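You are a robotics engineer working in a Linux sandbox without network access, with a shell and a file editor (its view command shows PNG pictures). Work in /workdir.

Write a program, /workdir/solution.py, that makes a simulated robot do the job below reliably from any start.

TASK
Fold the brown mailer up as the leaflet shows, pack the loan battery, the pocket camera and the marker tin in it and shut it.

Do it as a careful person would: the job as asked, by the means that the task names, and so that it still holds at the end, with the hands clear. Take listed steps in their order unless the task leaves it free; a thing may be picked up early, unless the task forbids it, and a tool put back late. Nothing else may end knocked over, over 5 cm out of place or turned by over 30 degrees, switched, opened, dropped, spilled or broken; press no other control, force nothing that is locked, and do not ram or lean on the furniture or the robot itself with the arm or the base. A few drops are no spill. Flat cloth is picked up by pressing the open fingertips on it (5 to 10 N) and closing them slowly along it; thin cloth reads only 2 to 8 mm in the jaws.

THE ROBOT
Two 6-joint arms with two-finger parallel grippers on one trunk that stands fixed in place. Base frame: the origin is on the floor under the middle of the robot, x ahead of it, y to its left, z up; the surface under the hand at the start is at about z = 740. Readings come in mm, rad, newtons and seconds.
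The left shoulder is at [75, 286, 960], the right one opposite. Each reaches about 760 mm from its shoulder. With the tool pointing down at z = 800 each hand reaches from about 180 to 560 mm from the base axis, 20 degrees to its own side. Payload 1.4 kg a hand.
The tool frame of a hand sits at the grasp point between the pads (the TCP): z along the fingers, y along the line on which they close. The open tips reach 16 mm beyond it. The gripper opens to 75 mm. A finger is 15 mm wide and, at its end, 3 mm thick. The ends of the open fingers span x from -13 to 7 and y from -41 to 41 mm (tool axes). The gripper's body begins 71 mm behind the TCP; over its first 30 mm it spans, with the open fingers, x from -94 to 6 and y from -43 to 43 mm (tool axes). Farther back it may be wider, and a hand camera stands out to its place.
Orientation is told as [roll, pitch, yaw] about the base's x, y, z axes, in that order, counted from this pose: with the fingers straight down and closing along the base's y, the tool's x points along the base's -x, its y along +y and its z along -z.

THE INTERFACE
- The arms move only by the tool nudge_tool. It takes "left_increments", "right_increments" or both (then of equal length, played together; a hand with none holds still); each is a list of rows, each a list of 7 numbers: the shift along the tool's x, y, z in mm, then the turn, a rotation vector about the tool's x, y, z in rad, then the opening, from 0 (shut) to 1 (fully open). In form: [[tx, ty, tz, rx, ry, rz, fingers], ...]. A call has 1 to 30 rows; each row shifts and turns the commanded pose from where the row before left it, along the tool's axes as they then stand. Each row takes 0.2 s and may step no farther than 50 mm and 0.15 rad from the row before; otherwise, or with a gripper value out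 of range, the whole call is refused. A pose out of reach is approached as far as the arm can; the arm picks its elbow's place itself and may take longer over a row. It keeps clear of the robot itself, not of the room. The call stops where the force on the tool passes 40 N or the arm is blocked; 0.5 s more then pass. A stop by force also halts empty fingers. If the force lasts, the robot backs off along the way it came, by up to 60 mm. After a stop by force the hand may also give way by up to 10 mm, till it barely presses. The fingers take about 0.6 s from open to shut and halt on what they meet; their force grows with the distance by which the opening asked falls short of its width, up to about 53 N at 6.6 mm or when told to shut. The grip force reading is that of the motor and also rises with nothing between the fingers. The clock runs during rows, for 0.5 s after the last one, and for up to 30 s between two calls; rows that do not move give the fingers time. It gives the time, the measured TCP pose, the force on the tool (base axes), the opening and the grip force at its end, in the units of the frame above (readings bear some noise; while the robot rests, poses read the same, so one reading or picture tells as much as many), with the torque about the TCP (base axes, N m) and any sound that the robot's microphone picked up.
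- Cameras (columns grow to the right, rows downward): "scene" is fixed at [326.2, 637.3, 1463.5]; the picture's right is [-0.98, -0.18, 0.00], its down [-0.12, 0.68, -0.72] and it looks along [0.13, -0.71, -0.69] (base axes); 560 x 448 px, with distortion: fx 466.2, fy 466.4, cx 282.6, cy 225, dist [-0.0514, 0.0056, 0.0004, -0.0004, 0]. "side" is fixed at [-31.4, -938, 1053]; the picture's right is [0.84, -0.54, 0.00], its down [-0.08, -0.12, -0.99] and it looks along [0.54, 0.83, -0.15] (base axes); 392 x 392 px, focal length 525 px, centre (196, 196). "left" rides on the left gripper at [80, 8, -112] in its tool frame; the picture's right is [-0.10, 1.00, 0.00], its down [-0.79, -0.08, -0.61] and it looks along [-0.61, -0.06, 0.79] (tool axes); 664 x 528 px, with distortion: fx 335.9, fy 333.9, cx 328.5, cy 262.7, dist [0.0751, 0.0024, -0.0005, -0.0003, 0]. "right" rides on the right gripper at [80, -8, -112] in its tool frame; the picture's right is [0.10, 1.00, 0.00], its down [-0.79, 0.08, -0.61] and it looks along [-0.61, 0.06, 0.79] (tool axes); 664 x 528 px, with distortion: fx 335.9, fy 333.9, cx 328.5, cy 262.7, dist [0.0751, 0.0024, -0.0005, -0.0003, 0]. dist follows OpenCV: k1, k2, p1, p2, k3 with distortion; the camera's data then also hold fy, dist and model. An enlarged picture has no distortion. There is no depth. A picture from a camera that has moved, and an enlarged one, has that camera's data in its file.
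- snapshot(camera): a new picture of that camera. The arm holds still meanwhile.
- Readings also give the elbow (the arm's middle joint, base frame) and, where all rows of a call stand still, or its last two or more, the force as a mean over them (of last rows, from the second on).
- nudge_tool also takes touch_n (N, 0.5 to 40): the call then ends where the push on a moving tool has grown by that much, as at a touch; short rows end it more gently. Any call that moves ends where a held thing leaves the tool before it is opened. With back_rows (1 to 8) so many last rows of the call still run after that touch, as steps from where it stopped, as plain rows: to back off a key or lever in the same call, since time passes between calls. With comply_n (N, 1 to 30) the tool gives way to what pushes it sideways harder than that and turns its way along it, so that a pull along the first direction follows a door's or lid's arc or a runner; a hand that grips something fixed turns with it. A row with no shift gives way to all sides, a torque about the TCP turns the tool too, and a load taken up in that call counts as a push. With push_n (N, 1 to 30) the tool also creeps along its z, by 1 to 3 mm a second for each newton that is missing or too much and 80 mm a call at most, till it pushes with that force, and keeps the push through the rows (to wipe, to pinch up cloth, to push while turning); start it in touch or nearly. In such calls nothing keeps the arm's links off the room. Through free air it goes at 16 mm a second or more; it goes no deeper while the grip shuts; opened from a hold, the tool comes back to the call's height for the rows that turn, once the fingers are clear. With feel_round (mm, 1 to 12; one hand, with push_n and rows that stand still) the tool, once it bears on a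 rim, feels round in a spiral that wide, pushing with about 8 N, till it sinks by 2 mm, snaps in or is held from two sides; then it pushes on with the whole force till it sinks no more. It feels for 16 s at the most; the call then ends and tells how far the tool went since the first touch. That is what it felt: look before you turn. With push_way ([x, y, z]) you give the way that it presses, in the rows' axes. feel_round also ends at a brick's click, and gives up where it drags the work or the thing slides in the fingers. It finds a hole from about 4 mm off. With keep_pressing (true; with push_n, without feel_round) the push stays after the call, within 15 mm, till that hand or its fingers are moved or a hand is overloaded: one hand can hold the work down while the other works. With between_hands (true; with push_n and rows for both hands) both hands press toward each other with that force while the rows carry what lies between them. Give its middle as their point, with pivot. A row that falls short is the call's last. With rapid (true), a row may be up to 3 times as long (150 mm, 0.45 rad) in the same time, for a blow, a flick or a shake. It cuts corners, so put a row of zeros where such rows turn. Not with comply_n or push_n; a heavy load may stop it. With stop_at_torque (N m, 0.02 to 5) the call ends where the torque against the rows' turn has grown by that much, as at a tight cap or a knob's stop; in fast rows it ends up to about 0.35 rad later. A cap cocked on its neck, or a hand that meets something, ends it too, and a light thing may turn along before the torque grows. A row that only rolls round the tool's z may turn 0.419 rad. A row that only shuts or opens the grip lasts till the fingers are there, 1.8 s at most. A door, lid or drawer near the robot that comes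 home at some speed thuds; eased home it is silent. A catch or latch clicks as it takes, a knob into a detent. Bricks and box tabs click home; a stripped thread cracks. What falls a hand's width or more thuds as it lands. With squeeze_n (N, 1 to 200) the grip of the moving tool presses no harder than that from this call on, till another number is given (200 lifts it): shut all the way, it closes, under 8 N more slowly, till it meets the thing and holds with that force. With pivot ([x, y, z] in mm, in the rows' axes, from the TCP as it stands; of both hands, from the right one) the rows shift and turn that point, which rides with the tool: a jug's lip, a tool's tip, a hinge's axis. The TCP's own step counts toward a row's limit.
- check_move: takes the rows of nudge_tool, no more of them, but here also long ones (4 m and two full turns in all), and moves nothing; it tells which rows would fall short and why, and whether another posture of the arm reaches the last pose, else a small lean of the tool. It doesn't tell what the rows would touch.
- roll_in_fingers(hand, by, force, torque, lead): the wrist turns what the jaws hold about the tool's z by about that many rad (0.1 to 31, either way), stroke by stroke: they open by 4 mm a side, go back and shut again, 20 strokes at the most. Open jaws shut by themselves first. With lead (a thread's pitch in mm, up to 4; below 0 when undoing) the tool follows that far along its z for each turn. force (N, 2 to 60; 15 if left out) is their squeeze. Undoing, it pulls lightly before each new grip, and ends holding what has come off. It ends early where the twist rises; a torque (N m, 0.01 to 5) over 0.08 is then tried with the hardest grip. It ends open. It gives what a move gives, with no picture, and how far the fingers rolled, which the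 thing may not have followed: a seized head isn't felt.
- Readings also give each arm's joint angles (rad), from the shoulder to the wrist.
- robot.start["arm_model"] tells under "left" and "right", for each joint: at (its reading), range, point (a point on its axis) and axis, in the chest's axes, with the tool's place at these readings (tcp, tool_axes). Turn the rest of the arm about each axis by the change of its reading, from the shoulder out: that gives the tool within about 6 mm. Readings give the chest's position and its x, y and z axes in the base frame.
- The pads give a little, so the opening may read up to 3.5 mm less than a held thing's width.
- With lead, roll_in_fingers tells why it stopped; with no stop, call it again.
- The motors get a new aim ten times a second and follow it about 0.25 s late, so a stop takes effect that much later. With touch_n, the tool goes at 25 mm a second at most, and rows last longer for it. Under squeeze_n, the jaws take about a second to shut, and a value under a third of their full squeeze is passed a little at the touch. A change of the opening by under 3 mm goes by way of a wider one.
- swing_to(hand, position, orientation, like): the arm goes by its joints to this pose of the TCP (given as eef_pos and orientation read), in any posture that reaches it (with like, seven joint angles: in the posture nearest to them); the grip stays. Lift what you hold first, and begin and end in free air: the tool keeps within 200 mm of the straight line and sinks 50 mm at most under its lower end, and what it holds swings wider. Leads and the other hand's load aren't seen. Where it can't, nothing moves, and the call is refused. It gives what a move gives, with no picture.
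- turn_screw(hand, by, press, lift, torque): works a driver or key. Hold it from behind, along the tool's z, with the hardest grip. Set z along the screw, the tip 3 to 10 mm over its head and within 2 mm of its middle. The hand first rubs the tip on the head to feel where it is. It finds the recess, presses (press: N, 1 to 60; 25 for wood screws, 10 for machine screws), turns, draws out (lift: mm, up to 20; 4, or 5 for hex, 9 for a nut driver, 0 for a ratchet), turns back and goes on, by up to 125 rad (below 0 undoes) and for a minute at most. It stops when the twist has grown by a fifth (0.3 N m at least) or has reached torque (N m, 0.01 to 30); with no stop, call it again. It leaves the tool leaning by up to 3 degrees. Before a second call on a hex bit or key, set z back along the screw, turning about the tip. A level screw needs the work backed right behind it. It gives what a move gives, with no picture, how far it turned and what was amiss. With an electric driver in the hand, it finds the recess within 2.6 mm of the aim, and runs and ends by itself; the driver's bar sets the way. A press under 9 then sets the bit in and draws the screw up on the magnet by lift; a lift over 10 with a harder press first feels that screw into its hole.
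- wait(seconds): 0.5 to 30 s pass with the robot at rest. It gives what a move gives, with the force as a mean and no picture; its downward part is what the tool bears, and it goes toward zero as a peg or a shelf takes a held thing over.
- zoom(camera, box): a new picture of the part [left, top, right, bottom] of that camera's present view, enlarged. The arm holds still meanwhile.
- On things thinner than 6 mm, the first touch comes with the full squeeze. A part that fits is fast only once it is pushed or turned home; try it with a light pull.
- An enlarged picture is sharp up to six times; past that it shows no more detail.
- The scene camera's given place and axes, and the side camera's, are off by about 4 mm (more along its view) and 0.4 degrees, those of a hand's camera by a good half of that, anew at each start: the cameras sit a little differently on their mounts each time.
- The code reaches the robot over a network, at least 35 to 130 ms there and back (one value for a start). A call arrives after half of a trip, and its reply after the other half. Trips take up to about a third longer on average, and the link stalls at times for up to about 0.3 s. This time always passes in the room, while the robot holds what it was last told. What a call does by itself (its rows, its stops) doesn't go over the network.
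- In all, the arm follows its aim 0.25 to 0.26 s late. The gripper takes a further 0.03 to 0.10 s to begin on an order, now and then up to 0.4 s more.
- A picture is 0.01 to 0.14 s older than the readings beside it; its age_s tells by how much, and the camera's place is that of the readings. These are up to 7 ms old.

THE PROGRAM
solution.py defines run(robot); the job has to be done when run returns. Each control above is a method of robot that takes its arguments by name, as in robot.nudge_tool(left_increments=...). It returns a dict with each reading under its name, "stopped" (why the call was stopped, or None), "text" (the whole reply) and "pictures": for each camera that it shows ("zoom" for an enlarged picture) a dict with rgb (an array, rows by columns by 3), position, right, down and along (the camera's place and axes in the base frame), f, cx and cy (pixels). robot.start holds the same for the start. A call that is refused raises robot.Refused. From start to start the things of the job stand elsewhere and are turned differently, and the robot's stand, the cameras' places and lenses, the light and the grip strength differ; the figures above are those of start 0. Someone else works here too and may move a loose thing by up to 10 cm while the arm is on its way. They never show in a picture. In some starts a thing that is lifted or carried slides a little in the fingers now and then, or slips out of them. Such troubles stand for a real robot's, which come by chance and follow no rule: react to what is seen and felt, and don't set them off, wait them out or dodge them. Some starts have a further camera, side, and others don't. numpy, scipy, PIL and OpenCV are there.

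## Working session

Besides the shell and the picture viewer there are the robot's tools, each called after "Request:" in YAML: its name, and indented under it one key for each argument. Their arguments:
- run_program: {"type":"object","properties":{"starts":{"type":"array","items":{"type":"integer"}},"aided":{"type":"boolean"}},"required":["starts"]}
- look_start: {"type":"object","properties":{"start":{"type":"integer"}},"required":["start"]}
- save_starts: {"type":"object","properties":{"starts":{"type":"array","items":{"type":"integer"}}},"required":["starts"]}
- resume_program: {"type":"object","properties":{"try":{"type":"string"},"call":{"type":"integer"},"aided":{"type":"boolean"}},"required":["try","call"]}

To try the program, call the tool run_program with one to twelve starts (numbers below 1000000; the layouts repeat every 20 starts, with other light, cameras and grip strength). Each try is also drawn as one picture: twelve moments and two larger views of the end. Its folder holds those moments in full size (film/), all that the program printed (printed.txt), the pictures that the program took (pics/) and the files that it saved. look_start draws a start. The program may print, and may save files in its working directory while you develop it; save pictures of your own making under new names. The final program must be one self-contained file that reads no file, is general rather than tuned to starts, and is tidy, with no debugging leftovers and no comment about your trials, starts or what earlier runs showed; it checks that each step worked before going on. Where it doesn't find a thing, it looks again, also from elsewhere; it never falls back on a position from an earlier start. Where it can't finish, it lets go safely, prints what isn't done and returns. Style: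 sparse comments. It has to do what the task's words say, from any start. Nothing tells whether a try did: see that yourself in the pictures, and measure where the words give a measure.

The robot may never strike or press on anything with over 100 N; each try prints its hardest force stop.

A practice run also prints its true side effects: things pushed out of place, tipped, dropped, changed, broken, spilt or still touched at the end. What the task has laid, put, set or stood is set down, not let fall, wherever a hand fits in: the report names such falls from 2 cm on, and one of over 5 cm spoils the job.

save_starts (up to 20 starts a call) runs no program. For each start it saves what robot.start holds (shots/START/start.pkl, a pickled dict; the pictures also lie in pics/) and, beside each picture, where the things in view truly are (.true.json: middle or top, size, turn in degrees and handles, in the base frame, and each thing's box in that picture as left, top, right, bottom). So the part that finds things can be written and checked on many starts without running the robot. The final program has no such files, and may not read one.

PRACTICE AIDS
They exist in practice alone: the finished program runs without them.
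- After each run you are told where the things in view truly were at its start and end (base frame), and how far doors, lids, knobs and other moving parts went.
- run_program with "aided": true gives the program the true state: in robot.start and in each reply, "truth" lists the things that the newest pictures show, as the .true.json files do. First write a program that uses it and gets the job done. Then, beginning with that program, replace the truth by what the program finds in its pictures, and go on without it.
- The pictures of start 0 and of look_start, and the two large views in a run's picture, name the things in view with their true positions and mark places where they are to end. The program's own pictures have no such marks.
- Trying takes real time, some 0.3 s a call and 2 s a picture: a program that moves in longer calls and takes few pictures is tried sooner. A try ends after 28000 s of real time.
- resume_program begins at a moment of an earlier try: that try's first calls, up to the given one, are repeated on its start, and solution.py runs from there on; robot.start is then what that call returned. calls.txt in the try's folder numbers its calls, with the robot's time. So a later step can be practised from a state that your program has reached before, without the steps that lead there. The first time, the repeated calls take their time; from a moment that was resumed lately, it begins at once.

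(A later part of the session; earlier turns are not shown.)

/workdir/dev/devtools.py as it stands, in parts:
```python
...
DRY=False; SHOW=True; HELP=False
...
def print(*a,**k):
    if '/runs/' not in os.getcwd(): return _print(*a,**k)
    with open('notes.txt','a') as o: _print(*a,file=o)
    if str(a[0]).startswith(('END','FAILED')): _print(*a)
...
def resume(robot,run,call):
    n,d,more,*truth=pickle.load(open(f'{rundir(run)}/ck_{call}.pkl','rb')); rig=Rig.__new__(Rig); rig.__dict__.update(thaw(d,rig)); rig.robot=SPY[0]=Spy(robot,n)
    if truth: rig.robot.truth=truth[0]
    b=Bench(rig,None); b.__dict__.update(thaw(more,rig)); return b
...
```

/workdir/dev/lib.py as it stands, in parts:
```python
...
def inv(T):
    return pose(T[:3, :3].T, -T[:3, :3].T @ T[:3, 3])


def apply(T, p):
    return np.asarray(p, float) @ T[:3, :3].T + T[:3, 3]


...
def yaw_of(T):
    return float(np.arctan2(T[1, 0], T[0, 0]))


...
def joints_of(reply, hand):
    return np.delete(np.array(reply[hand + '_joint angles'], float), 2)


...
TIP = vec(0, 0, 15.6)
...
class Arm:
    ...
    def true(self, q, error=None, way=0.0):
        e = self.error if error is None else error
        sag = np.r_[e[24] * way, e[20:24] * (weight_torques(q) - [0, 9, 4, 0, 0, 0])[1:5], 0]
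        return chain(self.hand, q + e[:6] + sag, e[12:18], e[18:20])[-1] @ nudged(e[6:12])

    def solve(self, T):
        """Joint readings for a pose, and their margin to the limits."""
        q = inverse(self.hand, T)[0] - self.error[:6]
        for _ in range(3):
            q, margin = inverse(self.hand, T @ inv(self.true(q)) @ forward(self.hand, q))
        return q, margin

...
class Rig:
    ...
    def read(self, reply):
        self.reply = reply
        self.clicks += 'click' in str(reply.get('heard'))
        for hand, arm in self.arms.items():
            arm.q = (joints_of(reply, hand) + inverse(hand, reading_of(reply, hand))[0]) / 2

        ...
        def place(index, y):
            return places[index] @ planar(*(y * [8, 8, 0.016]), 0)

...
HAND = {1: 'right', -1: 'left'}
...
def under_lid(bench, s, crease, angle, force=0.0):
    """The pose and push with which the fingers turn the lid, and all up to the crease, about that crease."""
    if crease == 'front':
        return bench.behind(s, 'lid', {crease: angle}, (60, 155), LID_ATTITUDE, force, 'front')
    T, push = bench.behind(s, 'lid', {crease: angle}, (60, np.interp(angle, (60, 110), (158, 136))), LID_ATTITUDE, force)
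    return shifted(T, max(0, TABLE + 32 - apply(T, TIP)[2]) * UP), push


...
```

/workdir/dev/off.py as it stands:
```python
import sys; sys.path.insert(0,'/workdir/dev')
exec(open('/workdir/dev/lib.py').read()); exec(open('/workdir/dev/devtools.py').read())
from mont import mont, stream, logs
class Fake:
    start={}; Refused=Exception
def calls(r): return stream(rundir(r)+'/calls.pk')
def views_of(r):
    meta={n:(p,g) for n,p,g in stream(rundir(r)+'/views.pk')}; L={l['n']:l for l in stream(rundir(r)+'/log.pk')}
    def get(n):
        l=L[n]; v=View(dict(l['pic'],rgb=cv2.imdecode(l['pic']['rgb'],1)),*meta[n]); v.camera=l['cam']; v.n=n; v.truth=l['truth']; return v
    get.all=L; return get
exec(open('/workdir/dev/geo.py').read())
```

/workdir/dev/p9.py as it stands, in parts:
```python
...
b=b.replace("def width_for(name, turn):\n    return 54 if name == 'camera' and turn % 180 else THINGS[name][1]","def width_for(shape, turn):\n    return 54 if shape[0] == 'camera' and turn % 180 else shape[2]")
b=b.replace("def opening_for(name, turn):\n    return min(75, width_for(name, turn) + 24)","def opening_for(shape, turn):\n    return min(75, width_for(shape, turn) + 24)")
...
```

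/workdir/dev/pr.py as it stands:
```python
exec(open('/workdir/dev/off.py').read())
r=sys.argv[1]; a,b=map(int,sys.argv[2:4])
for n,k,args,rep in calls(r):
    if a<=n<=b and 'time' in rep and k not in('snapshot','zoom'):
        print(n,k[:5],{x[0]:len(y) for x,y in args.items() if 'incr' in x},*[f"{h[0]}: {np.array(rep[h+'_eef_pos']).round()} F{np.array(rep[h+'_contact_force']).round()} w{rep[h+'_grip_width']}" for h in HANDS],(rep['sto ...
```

```bash
cd /workdir/dev; python3 mont.py 61s39:130,134,140,147 61s35:181,200 3 1500; python3 pr.py 61s39 127 147 | cut -c1-170; grep -h "front over: F=[678]" ../runs/06*/notes.txt | cut -c1-120
```

```text
6
127 nudge {'r': 12} l: [447. 172. 778.] F[-1.  1.  1.] w1.2 r: [ 603. -181.  795.] F[-4.  1.  1.] w0.0 
128 nudge {'r': 3} l: [447. 172. 778.] F[-0.  0.  0.] w1.2 r: [ 609. -183.  783.] F[ 1. -1.  0.] w0.0 
129 nudge {'l': 11} l: [405. 171. 832.] F[ 2. -0. -1.] w1.2 r: [ 606. -183.  780.] F[ 2.  0. -1.] w0.0 
131 nudge {'r': 9} l: [405. 171. 832.] F[0. 0. 0.] w1.2 r: [630. -89. 778.] F[-2.  0.  1.] w0.0 
132 nudge {'l': 11} l: [443. 171. 791.] F[-1. -1. -0.] w1.2 r: [630. -89. 780.] F[-1.  0.  0.] w0.0 
133 nudge {'l': 8} l: [437. 213. 832.] F[-2. -1.  0.] w51.9 r: [630. -89. 780.] F[-2. -0.  1.] w0.0 
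135 nudge {'l': 20} l: [374. -26. 776.] F[-2.  2.  1.] w0.1 r: [630. -89. 780.] F[-1.  0.  0.] w0.0 
136 nudge {'l': 2} l: [375. -26. 767.] F[-1.  1.  3.] w0.1 r: [630. -89. 780.] F[-1.  0.  0.] w0.0 
137 nudge {'l': 4} l: [370. -24. 758.] F[ 1. -1. 15.] w0.1 r: [630. -89. 780.] F[-0. -1.  1.] w0.0 
138 nudge {'r': 30} l: [378. -17. 761.] F[ 0.  2. 18.] w0.1 r: [480. -90. 897.] F[ 1. -1. -8.] w0.0 
139 nudge {'r': 3} l: [378. -17. 763.] F[-1.  3. 19.] w0.1 r: [460. -92. 904.] F[ 1. -2. -7.] w0.0 
141 wait {} l: [378. -17. 763.] F[-0.  2. 17.] w0.1 r: [460. -92. 904.] F[ 1. -1. -6.] w0.0 
142 nudge {'r': 20} l: [377. -16. 758.] F[ 2. -2. 13.] w0.1 r: [606. -88. 774.] F[-1. -1.  1.] w0.0 
143 nudge {'l': 10} l: [443.  32. 776.] F[ 1. -1. -0.] w0.1 r: [606. -88. 774.] F[ 0. -0.  0.] w0.0 
144 nudge {'l': 2} l: [443.  31. 761.] F[-1.  1.  1.] w0.1 r: [606. -88. 774.] F[-1. -0.  1.] w0.0 
145 nudge {'l': 4} l: [440.  34. 757.] F[-0. -0. 14.] w0.1 r: [606. -88. 774.] F[-1. -0.  0.] w0.0 
146 nudge {'r': 13} l: [440.  34. 757.] F[ 1.  0. 15.] w0.1 r: [530. -85. 834.] F[ 1.  0. -1.] w0.0 
```

View /workdir/pics/m.png

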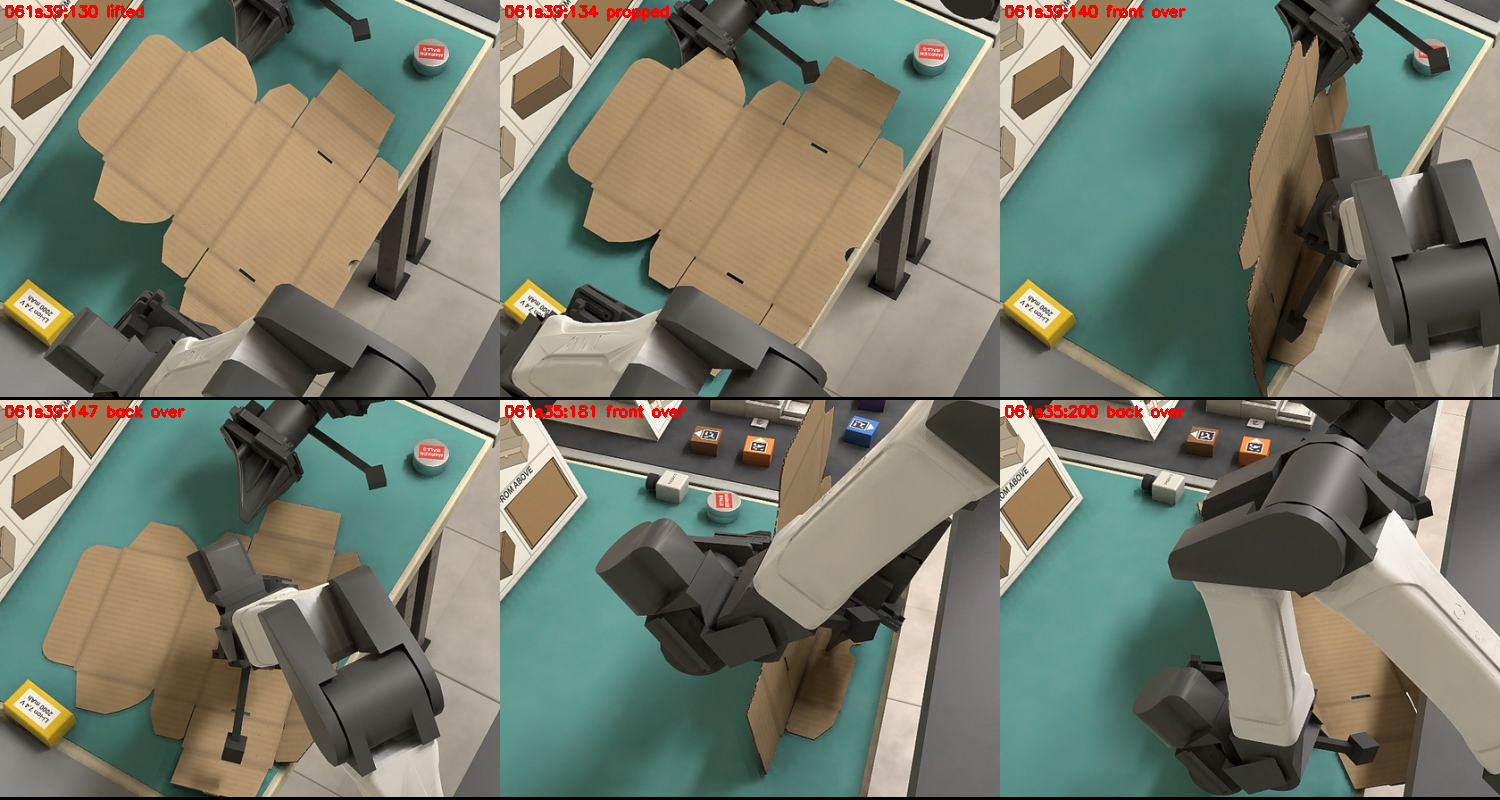

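```bash
cd /workdir/runs; grep -E "front over: +F=[678]" 059*/notes.txt 06*/notes.txt | sed 's/\/notes.txt//' | cut -c1-110;  grep -E "back over" 061*/notes.txt | sed 's/\/notes.txt//' | cut -c1-110; grep -h "table" 061*/notes.txt
```

```text
059_start0:   161 front over:  F=73 B=7 lid=4 fe+=-1 o-=1 t-=4 i-=8 w-=21 | 31,-32,-4 tilt 73
059_start1:   152 front over:  F=72 B=8 lid=4 fe+=-0 o-=1 w-=19 | 35,-31,-4 tilt 73
059_start10:   141 front over:  F=74 B=8 lid=4 fe+=-1 i-=6 w-=12 | 36,-28,-2 tilt 74
059_start10:   239 front over:  F=81 B=86 | 2,22,-7 tilt 0
059_start13:   187 front over:  F=74 B=8 lid=4 i+=12 w+=12 fe-=-1 | -36,-29,3 tilt 74
059_start19:   153 front over:  F=71 B=6 lid=3 o+=1 w+=30 | -16,-53,12 tilt 71
059_start19:   260 front over:  F=81 B=86 t-=23 | -3,18,6 tilt 0
059_start19:   289 front over:  F=81 t-=23 | -2,18,5 tilt 0
059_start19:   318 front over:  F=81 B=84 t-=23 | -3,20,6 tilt 0
059_start2:   157 front over:  F=74 B=8 lid=4 fe+=-1 o-=1 w-=11 | 35,-31,-3 tilt 74
059_start3:   153 front over:  F=65 B=16 lid=6 o+=0 i+=12 w+=20 fe-=0 | -35,-23,5 tilt 67
059_start3:   259 front over:  F=81 B=80 o-=-0 | -3,19,7 tilt 0
059_start3:   288 front over:  F=82 t-=22 | -4,20,8 tilt 0
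059_start5:   188 front over:  F=68 B=7 lid=4 w-=20 | 21,-44,-2 tilt 68
059_start6:   189 front over:  F=75 B=6 lid=3 o+=0 w+=16 | -37,-23,3 tilt 77
059_start6:   306 front over:  F=81 B=86 o-=-0 | -2,20,7 tilt 0
059_start7:   146 front over:  F=72 B=8 lid=4 fe+=-0 i-=4 w-=19 | 33,-32,-3 tilt 72
059_start8:   141 front over:  F=72 B=7 lid=3 fe+=-1 i-=6 w-=19 | 38,-34,-4 tilt 72
059_start8:   227 front over:  F=80 B=65 o+=-0 | 3,19,-5 tilt 0
060_start0:   158 front over:  F=77 B=6 lid=4 w-=6 | 3,-38,-1 tilt 77
060_start0:   189 front over:  F=85 | 5,8,-3 tilt 0
060_start0:   199 front over:  F=85 B=87 | 6,7,-1 tilt 0
060_start0:   209 front over:  F=86 | 7,8,-2 tilt 0
060_start1:   142 front over:  F=74 B=7 lid=5 w-=7 | -2,-40,-0 tilt 74
060_start10:   152 front over:  F=75 B=7 lid=4 w-=7 | 2,-37,-0 tilt 75
060_start11:   152 front over:  F=75 B=6 lid=4 w+=7 | -4,-39,1 tilt 75
060_start15:   184 front over:  F=73 B=8 lid=4 fe+=-1 o+=6 w-=17 | 6,-36,-1 tilt 73
060_start15:   286 front over:  F=86 o+=0 | 1,3,0 tilt 0
060_start15:   296 front over:  F=87 | 1,1,-0 tilt 0
060_start17:   144 front over:  F=74 B=6 lid=4 w+=6 fe-=1 | -3,-39,0 tilt 74
060_start19:   148 front over:  F=73 B=6 lid=3 w+=19 | -2,-38,2 tilt 73
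060_start19:   215 front over:  F=84 | -0,8,3 tilt 0
060_start19:   225 front over:  F=85 | 0,5,2 tilt 0
060_start3:   153 front over:  F=75 B=6 lid=4 w+=6 | -0,-38,1 tilt 75
060_start3:   227 front over:  F=86 | -0,2,2 tilt 0
060_start4:   225 front over:  F=75 B=7 lid=4 w-=6 | -1,-39,-1 tilt 75
060_start8:   141 front over:  F=75 B=6 lid=4 o+=1 w-=7 | 3,-38,0 tilt 75
060_start8:   172 front over:  F=86 | 1,3,-0 tilt 0
060_start9:   165 front over:  F=75 B=7 lid=4 w-=6 | 1,-40,-1 tilt 75
060_start9:   279 front over:  F=85 | -2,4,-2 tilt 0
060_start9:   289 front over:  F=86 | 1,2,-1 tilt 0
061_start20:   162 front over:  F=76 B=6 lid=4 w-=8 | 2,-37,-1 tilt 76
061_start21:   154 front over:  F=73 B=7 lid=5 w-=7 | 2,-42,0 tilt 73
061_start23:   166 front over:  F=74 B=7 lid=5 w+=7 | -3,-38,1 tilt 74
061_start24:   209 front over:  F=75 B=7 lid=4 w-=7 | 1,-37,0 tilt 75
061_start25:   177 front over:  F=76 B=6 lid=4 w-=8 | 4,-38,-2 tilt 76
061_start27:   144 front over:  F=75 B=7 lid=4 w-=6 | 4,-36,0 tilt 75
061_start29:   156 front over:  F=76 B=6 lid=4 w-=6 | 3,-37,-1 tilt 76
061_start33:   179 front over:  F=77 B=6 lid=4 w+=8 | -4,-36,2 tilt 77
061_start34:   134 front over:  F=75 B=7 lid=4 w-=7 | 5,-38,-1 tilt 75
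061_start35:   181 front over:  F=73 B=8 lid=5 fe+=-1 w-=9 | 2,-38,0 tilt 73
061_start39:   140 front over:  F=76 B=3 w+=-0 | -13,-38,14 tilt 84
061_start20:   169 back over:  F=33 B=80 lid=6 w-=17 | 3,3,-2 tilt 0
061_start20:   181 back over:  lid=18 be+=-9 be-=-8 | 0,-0,0 tilt 0
061_start21:   161 back over:  F=32 B=75 lid=8 w-=18 | 1,-5,0 tilt 0
061_start21:   173 back over:  lid=16 be+=-8 be-=-6 | 0,-0,0 tilt 0
061_start23:   173 back over:  F=33 B=74 lid=7 w+=20 t-=17 | -6,-6,2 tilt 0
061_start23:   185 back over:  lid=17 be+=-8 be-=-9 i-=2 | 0,-5,-2 tilt 0
061_start24:   216 back over:  F=33 B=80 lid=7 fe+=1 w-=17 | 0,2,0 tilt 0
061_start24:   228 back over:  lid=18 be+=-8 be-=-8 | 0,-0,1 tilt 0
061_start25:   184 back over:  F=33 B=80 lid=7 fe+=1 w-=17 | 5,1,-2 tilt 0
061_start25:   196 back over:  lid=16 be+=-9 be-=-8 | -0,1,0 tilt 0
061_start27:   151 back over:  F=33 B=80 lid=7 w-=16 | 2,4,-1 tilt 0
061_start27:   163 back over:  lid=16 be+=-9 be-=-8 | -0,0,-0 tilt 0
061_start29:   163 back over:  F=33 B=81 lid=7 w-=17 | 4,2,-1 tilt 0
061_start29:   175 back over:  lid=18 be+=-9 be-=-9 | -2,2,0 tilt 0
061_start33:   186 back over:  F=34 B=82 lid=7 w+=17 | -5,3,2 tilt 0
061_start33:   198 back over:  lid=17 be+=-8 be-=-8 | 1,2,0 tilt 0
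061_start34:   141 back over:  F=33 B=79 lid=7 w-=17 | 5,1,-1 tilt 0
061_start34:   153 back over:  lid=16 be+=-9 be-=-8 | 0,2,0 tilt 0
061_start35:   188 back over:  F=32 B=76 lid=7 fe+=1 o+=2 w-=19 | 2,-3,-1 tilt 0
061_start35:   200 back over:  B=57 o+=0 | 16,-73,33 tilt 0
061_start35:   211 back over:  B=48 | 25,-101,29 tilt 0
061_start35:   222 back over:  B=49 | 24,-99,33 tilt 0
061_start39:   147 back over:  F=34 B=0 | -26,-0,16 tilt 0
   51 table 253.0 -325.0 312.5 -1 [403.   -1.6]
   52 table 290.5 -292.5 327.5 -1 [405.    4.4]
   54 table 203.0 -392.5 232.5 1 [353. -15.]
   46 table 248.0 -305.0 322.5 -1 [398.    2.2]
   46 table 238.0 -197.5 425.0 -1 [388.  25.]
   48 table 248.0 -295.0 325.0 -1 [398.    3.8]
   46 table 188.0 -300.0 322.5 -1 [338.    2.8]
   48 table 298.0 -400.0 222.5 1 [405. -15.]
   48 table 198.0 -345.0 275.0 1 [348.   -8.8]
   48 table 245.5 -242.5 380.0 -1 [395.5  17.2]
   44 table 188.0 -200.0 420.0 -1 [338.  25.]
   48 table 345.5 -397.5 225.0 1 [445.5 -15. ]
```

```bash
cd /workdir/dev; cat > t19.py <<'E'
exec(open('/workdir/dev/off.py').read()); DRY=True
r=sys.argv[1]; b=resume(Fake(),r,int(sys.argv[2])); s=b.lead; arm=b.rig[HAND[s]]; print(b.place[:3,3],np.degrees(yaw_of(b.place)),np.round(np.degrees(arm.error[:6]),1))
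np.set_printoptions(precision=2)
C={c[0]:c for c in calls(r)}
for a in (18,30,45,60,78):
    T=under_lid(b,s,'front',a)[0]; q,m=arm.solve(T); print(a,q,round(m,2),apply(inv(b.place)@T,TIP))
for n in map(int,sys.argv[3:]):
    q=joints_of(C[n][3],HAND[s]); print(n,q,apply(inv(b.place)@arm.true(q),TIP),C[n][3][HAND[s]+'_contact_force'])
E
python3 t19.py 61s39 121 133 138 139 141 142; ls ../runs/061_start27/ck_1*; python3 pr.py 61s27 141 144 | cut -c1-150
```

```text
[453.7 -12.1 740. ] -89.96618054302469 [ 0.3 -0.4  0.5 -3.9 -0.2 -0.8]
18 [0.08 1.45 0.86 0.01 0.38 0.94] 0.2 [ 60.   151.43  44.42]
30 [ 0.08  1.27  1.06 -0.01  0.38  0.94] 0.34 [ 60.   138.31  84.9 ]
45 [ 0.09  1.05  1.32 -0.06  0.38  0.94] 0.34 [ 60.   109.85 131.28]
60 [ 0.1   0.83  1.58 -0.11  0.39  0.96] 0.35 [ 60.    69.07 169.35]
78 [ 0.11  0.57  1.91 -0.2   0.4   0.98] 0.36 [ 60.     7.4  198.99]
133 [0.07 1.71 0.32 0.28 0.37 0.92] [ 62.86 176.52  38.97] [-1.5, -0.3, 0.8]
138 [ 0.1   0.69  1.83 -0.14  0.45  0.95] [ 63.55  25.75 156.2 ] [0.8, -1.0, -8.3]
139 [ 0.1   0.61  1.94 -0.17  0.47  0.94] [ 66.26   6.97 164.26] [1.1, -1.6, -7.3]
141 [ 0.11  0.61  1.94 -0.17  0.47  0.94] [ 65.95   6.91 163.2 ] [0.8, -0.7, -6.5]
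142 [0.08 1.48 0.84 0.   0.38 0.94] [ 62.23 151.62  33.71] [-0.9, -0.6, 0.6]
../runs/061_start27/ck_105.pkl
../runs/061_start27/ck_117.pkl
../runs/061_start27/ck_125.pkl
../runs/061_start27/ck_157.pkl
../runs/061_start27/ck_169.pkl
../runs/061_start27/ck_182.pkl
../runs/061_start27/ck_195.pkl
141 nudge {'r': 4} l: [566.  79. 775.] F[ 1. -0.  1.] w0.0 r: [324.  -5. 746.] F[-2. -2. 17.] w0.0 
142 nudge {'l': 30} l: [417.  82. 934.] F[-0. -1.  1.] w0.0 r: [323.  -4. 746.] F[-0. -1. 16.] w0.0 
143 nudge {'l': 3} l: [396.  84. 943.] F[ 2.  0. -1.] w0.0 r: [323.  -4. 746.] F[-1. -2. 16.] w0.0 
```

```bash
cd /workdir/dev; ls; wc -l [a-k]_*.py devtools.py; cat j_shut.py
```

```text
__pycache__
a_kin.py
ang.py
att.py
b_model.py
build.py
c1.py
c2.py
c2b.py
c3.py
c4.py
c5.py
c_vision.py
d_rig.py
devtools.py
dry.py
e1.py
e_setup.py
ed1.py
f_track.py
fit_004_start1.pkl
fit_004_start16.pkl
g_bench.py
geo.py
h_items.py
i_fold.py
it1.py
it2.py
j_shut.py
k_job.py
kin0.py
lag.py
lag2.py
lag3.py
lag4.py
lag5.py
lib.py
low.npy
mont.py
nn.py
off.py
old
ov.py
p10.py
p11.py
p2.py
p3.py
p4.py
p5.py
p6.py
p7.py
p8.py
p9.py
pr.py
q.py
rho.py
rig0.py
s1.py
s2.py
s3.py
s4.py
sets.pkl
t1.py
t10.py
t11.py
t12.py
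t13.py
t14.py
t15.py
t16.py
t17.py
t18.py
t19.py
t2.py
t3.py
t4.py
t5.py
t6.py
t7.py
t8.py
t9.py
tr.py
x1.py
x10.py
x11.py
x12.py
x2.py
x3.py
x4.py
x5.py
x6.py
x7.py
x8.py
x9.py
   154 a_kin.py
    77 b_model.py
   167 c_vision.py
   252 d_rig.py
    80 e_setup.py
   186 f_track.py
   248 g_bench.py
   454 h_items.py
   360 i_fold.py
   110 j_shut.py
   141 k_job.py
   134 devtools.py
  2363 total


# ---------------------------------------------------------------- shutting

def fold_tuck(bench, s):
    """Pinches the tuck flap by its corner and turns it forward."""
    def at(angle):
        F = bench.place @ panel_frames({**bench.angles, 'lid': bench.angles['lid'] - 0.12 * (angle - start), 'tuck': angle})['tuck']
        R = F[:3, :3] @ tool_axes([-s * 0.94, -0.34, 0], [0, -1, 0])
        return pose(R, apply(F, [s * 62, 220, CARD / 2]) - R @ TIP)
    start = bench.angles['tuck']
    clamp(bench, -s)
    bench.bring(s, at(start) @ pose(p=[0, 0, -45]), 0.7, 0)
    bench.go(s, at(start), step=15)
    bench.pinch(s)
    bench.go(s, *[at(a) for a in np.linspace(start, 90, 10)])
    show(bench, 'tuck over')
    bench.rig.wait(8)
    bench.go(s, *[at(a) for a in range(90, 49, -10)])
    bench.go(s, 0.2, at(50) @ pose(p=[0, 0, -60]))
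    bench.angles['tuck'] = 48


def fold_wing(bench, s):
    """The leading finger takes the wing round, the other passes behind the lid, and the jaws press the fold."""
    rig, hand, name = bench.rig, HAND[s], 'wing' + MARK[s]
    clamp(bench, -s)
    bench.ensure('start a wing', lambda a: a[name] > 22, lambda: bend_wing(bench, s, 70), {name: (-20, 70)})
    lid = panel_frames(bench.angles)['lid']

    def at(angle, radius, off, force=0.0, open_to=None):
        out, up = way(angle)
        point = apply(lid, [87.4 + radius * out + off * up, 143, radius * up - off * out])
        width = 0 if open_to is None else radius * up - off * out + open_to
        return (bench.tip(s, point, (90, 66, 0), (-2, width / 2 + 1.2, 15.6)), width / 75,
                bench.push(s, *(force * lid[:3, :3] @ [-up, 0, out])))
    bench.bring(s, shifted(at(0, 65, 6)[0], bench.push(s, 0, -15, 0)), 0.0, 0, 90)
    bench.go(s, at(0, 60, 8), at(5, 33, 6), step=15)
    bench.go(s, *[at(a, 30, 2, 0.9) for a in (25, 40, 55)], step=7)
    bench.go(s, *[at(a, 29, 2, 1.3, 14) for a in (70, 85, 100, 115, 130)], step=6)
    shut = bench.tip(s, apply(lid, [62, 143, 4]), (90, 66, 0), (-2, 0, 15.6))
    rig.play({hand: rig.line(hand, at(140, 30, 2, 1.0, 9), (shut, 0.1, FREE), step=4) + [(shut, 0.0, FREE)] * 5}, squeeze_n=12)
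    show(bench, 'wing shut %.1f' % rig.width(hand))
    bench.go(s, at(130, 30, 2, 0, 10), at(105, 36, 3, 0, 10), at(80, 40, 6, 0, 10), step=8)
    bench.shift(s, 45, 0, 15)
    bench.angles[name] = 94


def on_tuck(bench, s, lid, tuck, force, drag=0.0):
    angles = {**bench.angles, 'back': 90, 'lid': lid, 'tuck': tuck}
    T, push = bench.behind(s, 'tuck', angles, (12, 229), (45, np.interp(lid + tuck, (60, 170), (20, 56)), 45), force)
    return T, push + drag * (bench.place @ panel_frames(angles)['tuck'])[:3, 1]


def on_lid(bench, s, lid, force, drag=0.0):
    angles = {**bench.angles, 'back': 91, 'lid': lid}
    attitude = (np.interp(lid, (10, 50), (103, 88)), np.interp(lid, (10, 20, 80), (63, 60, 45)), -90)
    T, push = bench.behind(s, 'lid', angles, (10, 186), attitude, force)
    return T, push + drag * (bench.place @ panel_frames(angles)['lid'])[:3, 1]


def shut_lid(bench, s):
    """One hand steers the tuck flap in behind the front wall while the other lowers the lid."""
    rig = bench.rig
    bench.bring(s, on_tuck(bench, s, -4, 35, 0)[0], 0.0, 20, 225)
    bench.go(s, *[on_tuck(bench, s, *k) for k in ((-4, 50, 0.6), (0, 65, 1.6), (6, 76, 2), (14, 82, 2.2), (22, 86, 2.3), (18, 98, 2.6),
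                                                  (13, 110, 2.9), (10, 121, 3.1, 0.4), (8, 130, 3.2, 0.7))], step=5)
    bench.angles.update(lid=8, tuck=130)
    show(bench, 'tuck over')
    bench.bring(-s, shifted(on_lid(bench, -s, 8, 0)[0], bench.push(-s, 0, 22, 3)), 0.0, 25, 180)
    bench.go(-s, on_lid(bench, -s, 8, 0), on_lid(bench, -s, 8, 1), step=8)
    for keys in (((11, 125), (14, 120), (18, 116), (22, 114), (26, 113), (30, 112)), ((34, 112), (38, 112), (42, 112), (46, 112), (50, 112), (55, 111)),
                 ((60, 110), (64, 110), (68, 109), (71, 108), (74, 106))):
        rig.play({HAND[s]: rig.line(HAND[s], *[on_tuck(bench, s, a, t, np.interp(t, (110, 130), (1.8, 3))) for a, t in keys], step=20),
                  HAND[-s]: rig.line(HAND[-s], *[on_lid(bench, -s, a, 1.4, 0.3) for a, _ in keys], step=20)})
        bench.angles.update(lid=keys[-1][0], tuck=keys[-1][1])
        show(bench, 'lid %d' % keys[-1][0])
    bench.shift(s, 20, -30, 25)
    press_lid(bench, -s, 1)


def press_lid(bench, s, rounds):
    """Holds the lid down till its crease has taken a set."""
    bench.go(s, *[on_lid(bench, s, a, f) for a, f in ((80, 2), (86, 3), (90, 6), (91, 8))], step=3)
    bench.angles.update(lid=90, tuck=90)
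    show(bench, 'pressed')
    for _ in range(rounds):
        bench.rig.wait(30)
    bench.shift(s, 0, 0, 40, step=6)
    show(bench, 'released')
    bench.rig.wait(10)


def press_again(bench, s):
    bench.bring(s, on_lid(bench, s, min(bench.angles['lid'], 80) - 4, 0)[0], 0.0, 20, 130)
    press_lid(bench, s, 2)


def shut(bench, s):
    for side in (s, -s):
        name = 'wing' + MARK[side]
        bench.ensure(f'fold the {HAND[side]} wing', lambda a: a[name] > 88, lambda: fold_wing(bench, side), {name: (0, 125)})
        if side == s:
            unclamp(bench, -s)
            bench.inspect()
    bench.ensure('fold the tuck flap', lambda a: a['tuck'] > 35, lambda: fold_tuck(bench, -s), {'lid': (-15, 20), 'tuck': (0, 80)})
    unclamp(bench, s)
    bench.inspect()
    bench.ensure('lower the lid', lambda a: a['lid'] > 60, lambda: shut_lid(bench, -s), {'lid': (0, 95), 'tuck': (30, 120)}, 1)
    bench.ensure('shut the lid', lambda a: a['back'] + a['lid'] > 176, lambda: press_again(bench, s), {'lid': (50, 95)})
```

```bash
cd /workdir/dev; cat g_bench.py
```

```text
# ---------------------------------------------------------------- working at the mailer
# Side s is +1 for the right hand, which works at +u, and -1 for the left. Moves are written for the right hand
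# and mirrored for the left. An attitude is (heading, lean, twist) in degrees; heading 0 points along v, 90 along -u.

HAND = {1: 'right', -1: 'left'}


def way(angle):
    return vec(np.cos(np.radians(angle)), np.sin(np.radians(angle)))


def shut_fingers():
    """Points on the outside of the shut fingers, in the tool frame."""
    z = np.r_[15.6, 14, np.arange(12, -58, -2.0)]
    back = np.interp(-z, [-15.6, -12, 10, 40, 58], [-6, -10, -32, -62, -90])
    half = np.interp(-z, [-15.6, -12, 10, 40, 58], [2.4, 3.8, 7.7, 20, 30])
    return np.vstack([np.column_stack([6 + t * (back - 6), s * half, z]) for t in np.linspace(0, 1, 6) for s in (1, -1)])


FINGERS = shut_fingers()
PAD = vec(4, 0, 15.6)
MARK = {1: '+', -1: '-'}


class Bench:
    def __init__(self, rig, place):
        self.rig, self.place, self.home = rig, place, place
        self.angles = dict.fromkeys(NAMES[1:], 0.0)
        self.locked = []
        self.holds = {}
        self.table = None
        self.things, self.shapes, self.fallen = {}, {}, set()

    def tip(self, s, point, attitude, contact=TIP):
        heading, lean, twist, outward = (*attitude, 0)[:4]
        R = self.place[:3, :3] @ rot([0, s * np.radians(outward), 0]) @ leaning(90 + s * heading, lean, s * twist)
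        return pose(R, apply(self.place, np.multiply(point, [s, 1, 1])) - R @ np.multiply(contact, [1, s, 1]))

    def behind(self, s, panel, angles, spot, attitude, force=0.0, fixed='base', face=-1):
        """The pose and push with which the shut fingers bear on a panel's outer face, their tip behind a spot of it."""
        frames = panel_frames(angles)
        F = self.place @ inv(frames[fixed]) @ frames[panel]
        T = self.tip(s, (0, 0, 0), attitude)
        T = shifted(T, apply(F, [s * spot[0], spot[1], CARD / 2]) - apply(T, TIP))
        points = apply(inv(F) @ T, FINGERS)
        depth = (-face * (points[inside(PANELS[panel][3], points), 2] - CARD / 2)).max() + CARD / 2
        return shifted(T, face * depth * F[:3, 2]), -face * force * F[:3, 2]

    def push(self, s, *force):
        return self.place[:3, :3] @ np.multiply(force, [s, 1, 1])

    def reached(self, s, contact=TIP):
        return apply(inv(self.place) @ self.rig[HAND[s]].pose, np.multiply(contact, [1, s, 1])) * [s, 1, 1]

    def go(self, s, *stops, **pace):
        self.rig.move(HAND[s], *stops, **pace)

    def bring(self, s, T, grip=None, above=30, clear=110):
        """Takes a hand over the top to a pose; it travels at the given height above the table at least."""
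        rig, hand = self.rig, HAND[s]
        grip = rig[hand].grip if grip is None else grip
        self.holds.pop(s, None)
        now, over = rig[hand].target, shifted(T, above * UP)
        up, down = raised(now, clear), raised(over, clear)
        path = rig.line(hand, FREE, up)
        if rig[hand].lost:
            rig.play({hand: path})
            rig.settle(hand)
            path = []
        rig.play({hand: path + rig.sweep(hand, down, grip, up) + [(X, grip, FREE) for X in between(down, over, 25)]})
        rig.settle(hand)
        if above:
            rig.move(hand, T, step=12)

    def shift(self, s, *by, **pace):
        self.holds.pop(s, None)
        self.go(s, FREE, shifted(self.rig[HAND[s]].target, self.push(s, *by)), **pace)

    def hold(self, s, spot, attitude, clear=110, grip=0.0, force=15):
        """Presses the card down with the fingertips."""
        if self.holds.get(s) != spot:
            self.bring(s, self.tip(s, (*spot, CARD + 1.0), attitude, PAD), grip, 15, clear)
            self.holds[s] = spot
        if self.rig[HAND[s]].push[2] != -force:
            self.go(s, -force * UP)
            note('hold', s, self.reached(s, PAD) - [*spot, CARD])

    def pinch(self, s, squeeze=40):
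        """Shuts the fingers on card."""
        width = self.rig.grasp(HAND[s], squeeze)
        show(self, 'pinched %.1f' % width)
        if width < 0.5:
            raise Mishap('the fingers missed the card')

    def watch(self, s, attitude=(62, 36, 0), distance=340):
        """Takes a hand out of the way, to where its camera has the mailer in view."""
        arm = self.rig[HAND[s]]
        R = leaning(s * attitude[0], *attitude[1:])
        T = pose(R, np.clip(self.place[:3, 3], (370, -60, 0), (450, 60, TABLE)) + [10, 15 * s, 50]
                 - R @ (distance * unit([-0.36, 0, 1]) + arm.mount[:3, 3]))
        if gap(T, arm.target)[0] > 25:
            self.bring(s, T, 1.0, 0, 130)

    def park(self):
        self.holds = {}
        self.rig.play({hand: self.rig.sweep(hand, parked(hand)) for hand in HANDS})
        for hand in HANDS:
            self.rig.settle(hand)

    def let_go(self):
        """Draws both hands back along their fingers, opening them a little first if they pinch."""
        self.holds = {}
        for s, hand in HAND.items():
            arm = self.rig[hand]
            if self.reached(s)[2] < 230:
                grip = min(1.0, self.rig.width(hand) / 75 + 0.15) if self.rig.width(hand) > 0.5 else 0.0
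                try:
                    self.go(s, FREE, grip, shifted(arm.target @ pose(p=[0, 0, -55]), 15 * UP), step=12)
                except Mishap:
                    pass

    def inspect(self, ranges={}):
        """Measures the mailer anew; creases named in ranges may have come to lie anywhere in them."""
        free = [s for s in HAND if s not in self.holds]
        try:
            for s in sorted(free, key=lambda s: self.reached(s)[0]):
                self.watch(s)
        except Mishap:
            self.let_go()
            self.park()
        views = [self.rig.look('scene', apply(self.place, [0, 30, 40]), 230)] + [self.rig.look(HAND[s]) for s in free]
        ranges = {name: ranges[name] for name in ranges if name not in self.locked}
        self.place, self.angles, errors = track(views, self.place, self.angles, ranges, self.locked)

    def ensure(self, what, done, act, ranges, tries=3, needed=True):
        """Acts till the measured crease angles say that it is done."""
        for _ in range(tries):
            if done(self.angles):
                return
            note('STEP', what)
            try:
                realign(self)
                act()
            except Mishap as mishap:
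                print('While trying to ' + what + ':', mishap)
                self.let_go()
            self.inspect(ranges)
        if needed and not done(self.angles):
            raise Unfinished('could not ' + what)


def between(A, B, step):
    n = int(np.ceil(gap(A, B)[0] / step))
    return [blend(A, B, (i + 1) / n) for i in range(n)]


def heading_to(hand, p):
    return np.degrees(np.arctan2(p[1] - 300 * SIDE[hand], p[0] - 60))


def distance_to(hand, p):
    return np.hypot(p[0] - 60, p[1] - 300 * SIDE[hand])


# ---------------------------------------------------------------- sliding the blank

DRAG_SPOTS = [vec(s * u, v, CARD) for s in (1, -1) for u, v in ((178, 0), (122, 0), (60, -77), (115, -72), (115, 75), (105, 165), (50, 222))]


def on_the_way(start, goal, t):
    """The blank's pose part of the way to a goal, turning about its middle."""
    a, b = apply(start, BLANK_MIDDLE), apply(goal, BLANK_MIDDLE)
    yaw = yaw_of(start) + t * wrap(yaw_of(goal) - yaw_of(start))
    return planar(*(a + t * (b - a))[:2], yaw) @ pose(p=-BLANK_MIDDLE)


def drag_lean(hand, p):
    return np.interp(distance_to(hand, p), (240, 330, 455, 575), (-12, 0, 0, 38))


def drag_pose(hand, p):
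    R = leaning(heading_to(hand, p), drag_lean(hand, p))
    return pose(R, p - R @ PAD)


def drag_room(left, right, edge):
    """How much room two pressing fingertips have to spare, in mm."""
    spare = [left[1] - right[1] - 130, np.linalg.norm(left - right) - 220]
    for hand, p in zip(HANDS, (left, right)):
        ahead, aside = way(heading_to(hand, p))
        camera = p[0] - way(drag_lean(hand, p)) @ (106, 155) * ahead - 24 * abs(aside)
        spare += [p[0] - edge - 25, 575 - distance_to(hand, p), distance_to(hand, p) - 235, p[0] - 235, camera - 172]
    return min(spare)


def outward_room(hand, track):
    """Fingers that lean ever farther while they push outward dig in; so far out they may only come nearer."""
    far = distance_to(hand, np.transpose(track))
    return np.where(far - np.minimum.accumulate(far) > 12, 460 - far, np.inf)


def plan_drag(start, goal, edge):
    """The two spots that carry the blank farthest toward the goal, and the share of the way."""
    shares, best = np.linspace(0, 1, 21), (0, 0, None)
    tracks = [[apply(on_the_way(start, goal, t), spot) for t in shares] for spot in DRAG_SPOTS]
    for a, left in zip(DRAG_SPOTS, tracks):
        for b, right in zip(DRAG_SPOTS, tracks):
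            room = [drag_room(p, q, edge) for p, q in zip(left, right)]
            room = np.minimum.accumulate(np.minimum(room, np.minimum(outward_room('left', left), outward_room('right', right))))
            if room[0] > 0:
                last = (room > 0).sum() - 1
                best = max(best, (shares[last], min(room[last], 40) + np.linalg.norm(a - b) / 5, (a, b)), key=lambda x: x[:2])
    return best[2], best[0]


def drag(bench, goal, edge, press=4.5, friction=0.75):
    """Presses two fingertips on the blank and slides it toward the goal; they slip a little, so they aim beyond it."""
    rig, start = bench.rig, bench.place
    goal = on_the_way(start, goal, 1.08)
    spots, share = plan_drag(start, goal, edge)
    if not share:
        raise Unfinished('the blank cannot be reached with both hands')

    def tracks(count):
        return np.array([[apply(on_the_way(start, goal, t), spot) for t in np.linspace(0, share, count)] for spot in spots])
    points = tracks(int(np.linalg.norm(np.diff(tracks(41), axis=1), axis=2).sum(1).max() / 14) + 3)
    steps = np.diff(points, axis=1)
    pushes = steps / np.maximum(np.linalg.norm(steps, axis=2), 2)[..., None] * friction * press - press * UP
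    first = {hand: drag_pose(hand, p) for hand, p in zip(HANDS, points[:, 0])}
    bench.park()
    rig.play({hand: rig.sweep(hand, shifted(first[hand], 70 * UP), 0.0) for hand in HANDS})
    rig.play({hand: rig.line(hand, shifted(first[hand], 15 * UP), first[hand], -press * UP, step=14) for hand in HANDS})
    try:
        for i in range(0, steps.shape[1], 10):
            rig.play({hand: [(drag_pose(hand, p), 0.0, f) for p, f in zip(P[i + 1:i + 11], F[i:i + 10])]
                      for hand, P, F in zip(HANDS, points, pushes)})
            if max(gap(rig[hand].pose, rig[hand].target)[0] for hand in HANDS) > 25:
                break
    finally:
        ends = np.array([apply(rig[hand].pose, PAD) for hand in HANDS])
        done = np.linalg.norm(points - ends[:, None], axis=2).sum(0).argmin() / steps.shape[1]
        bench.place = on_the_way(start, goal, 0.9 * share * done)
        note('drag', spots, share, done, ends - points[:, -1])
    lifted = {hand: shifted(drag_pose(hand, vec(*p[:2], TABLE)), 70 * UP) for hand, p in zip(HANDS, ends)}
    rig.play({hand: rig.line(hand, (shifted(lifted[hand], -66 * UP), FREE), lifted[hand]) for hand in HANDS})
    bench.park()
```

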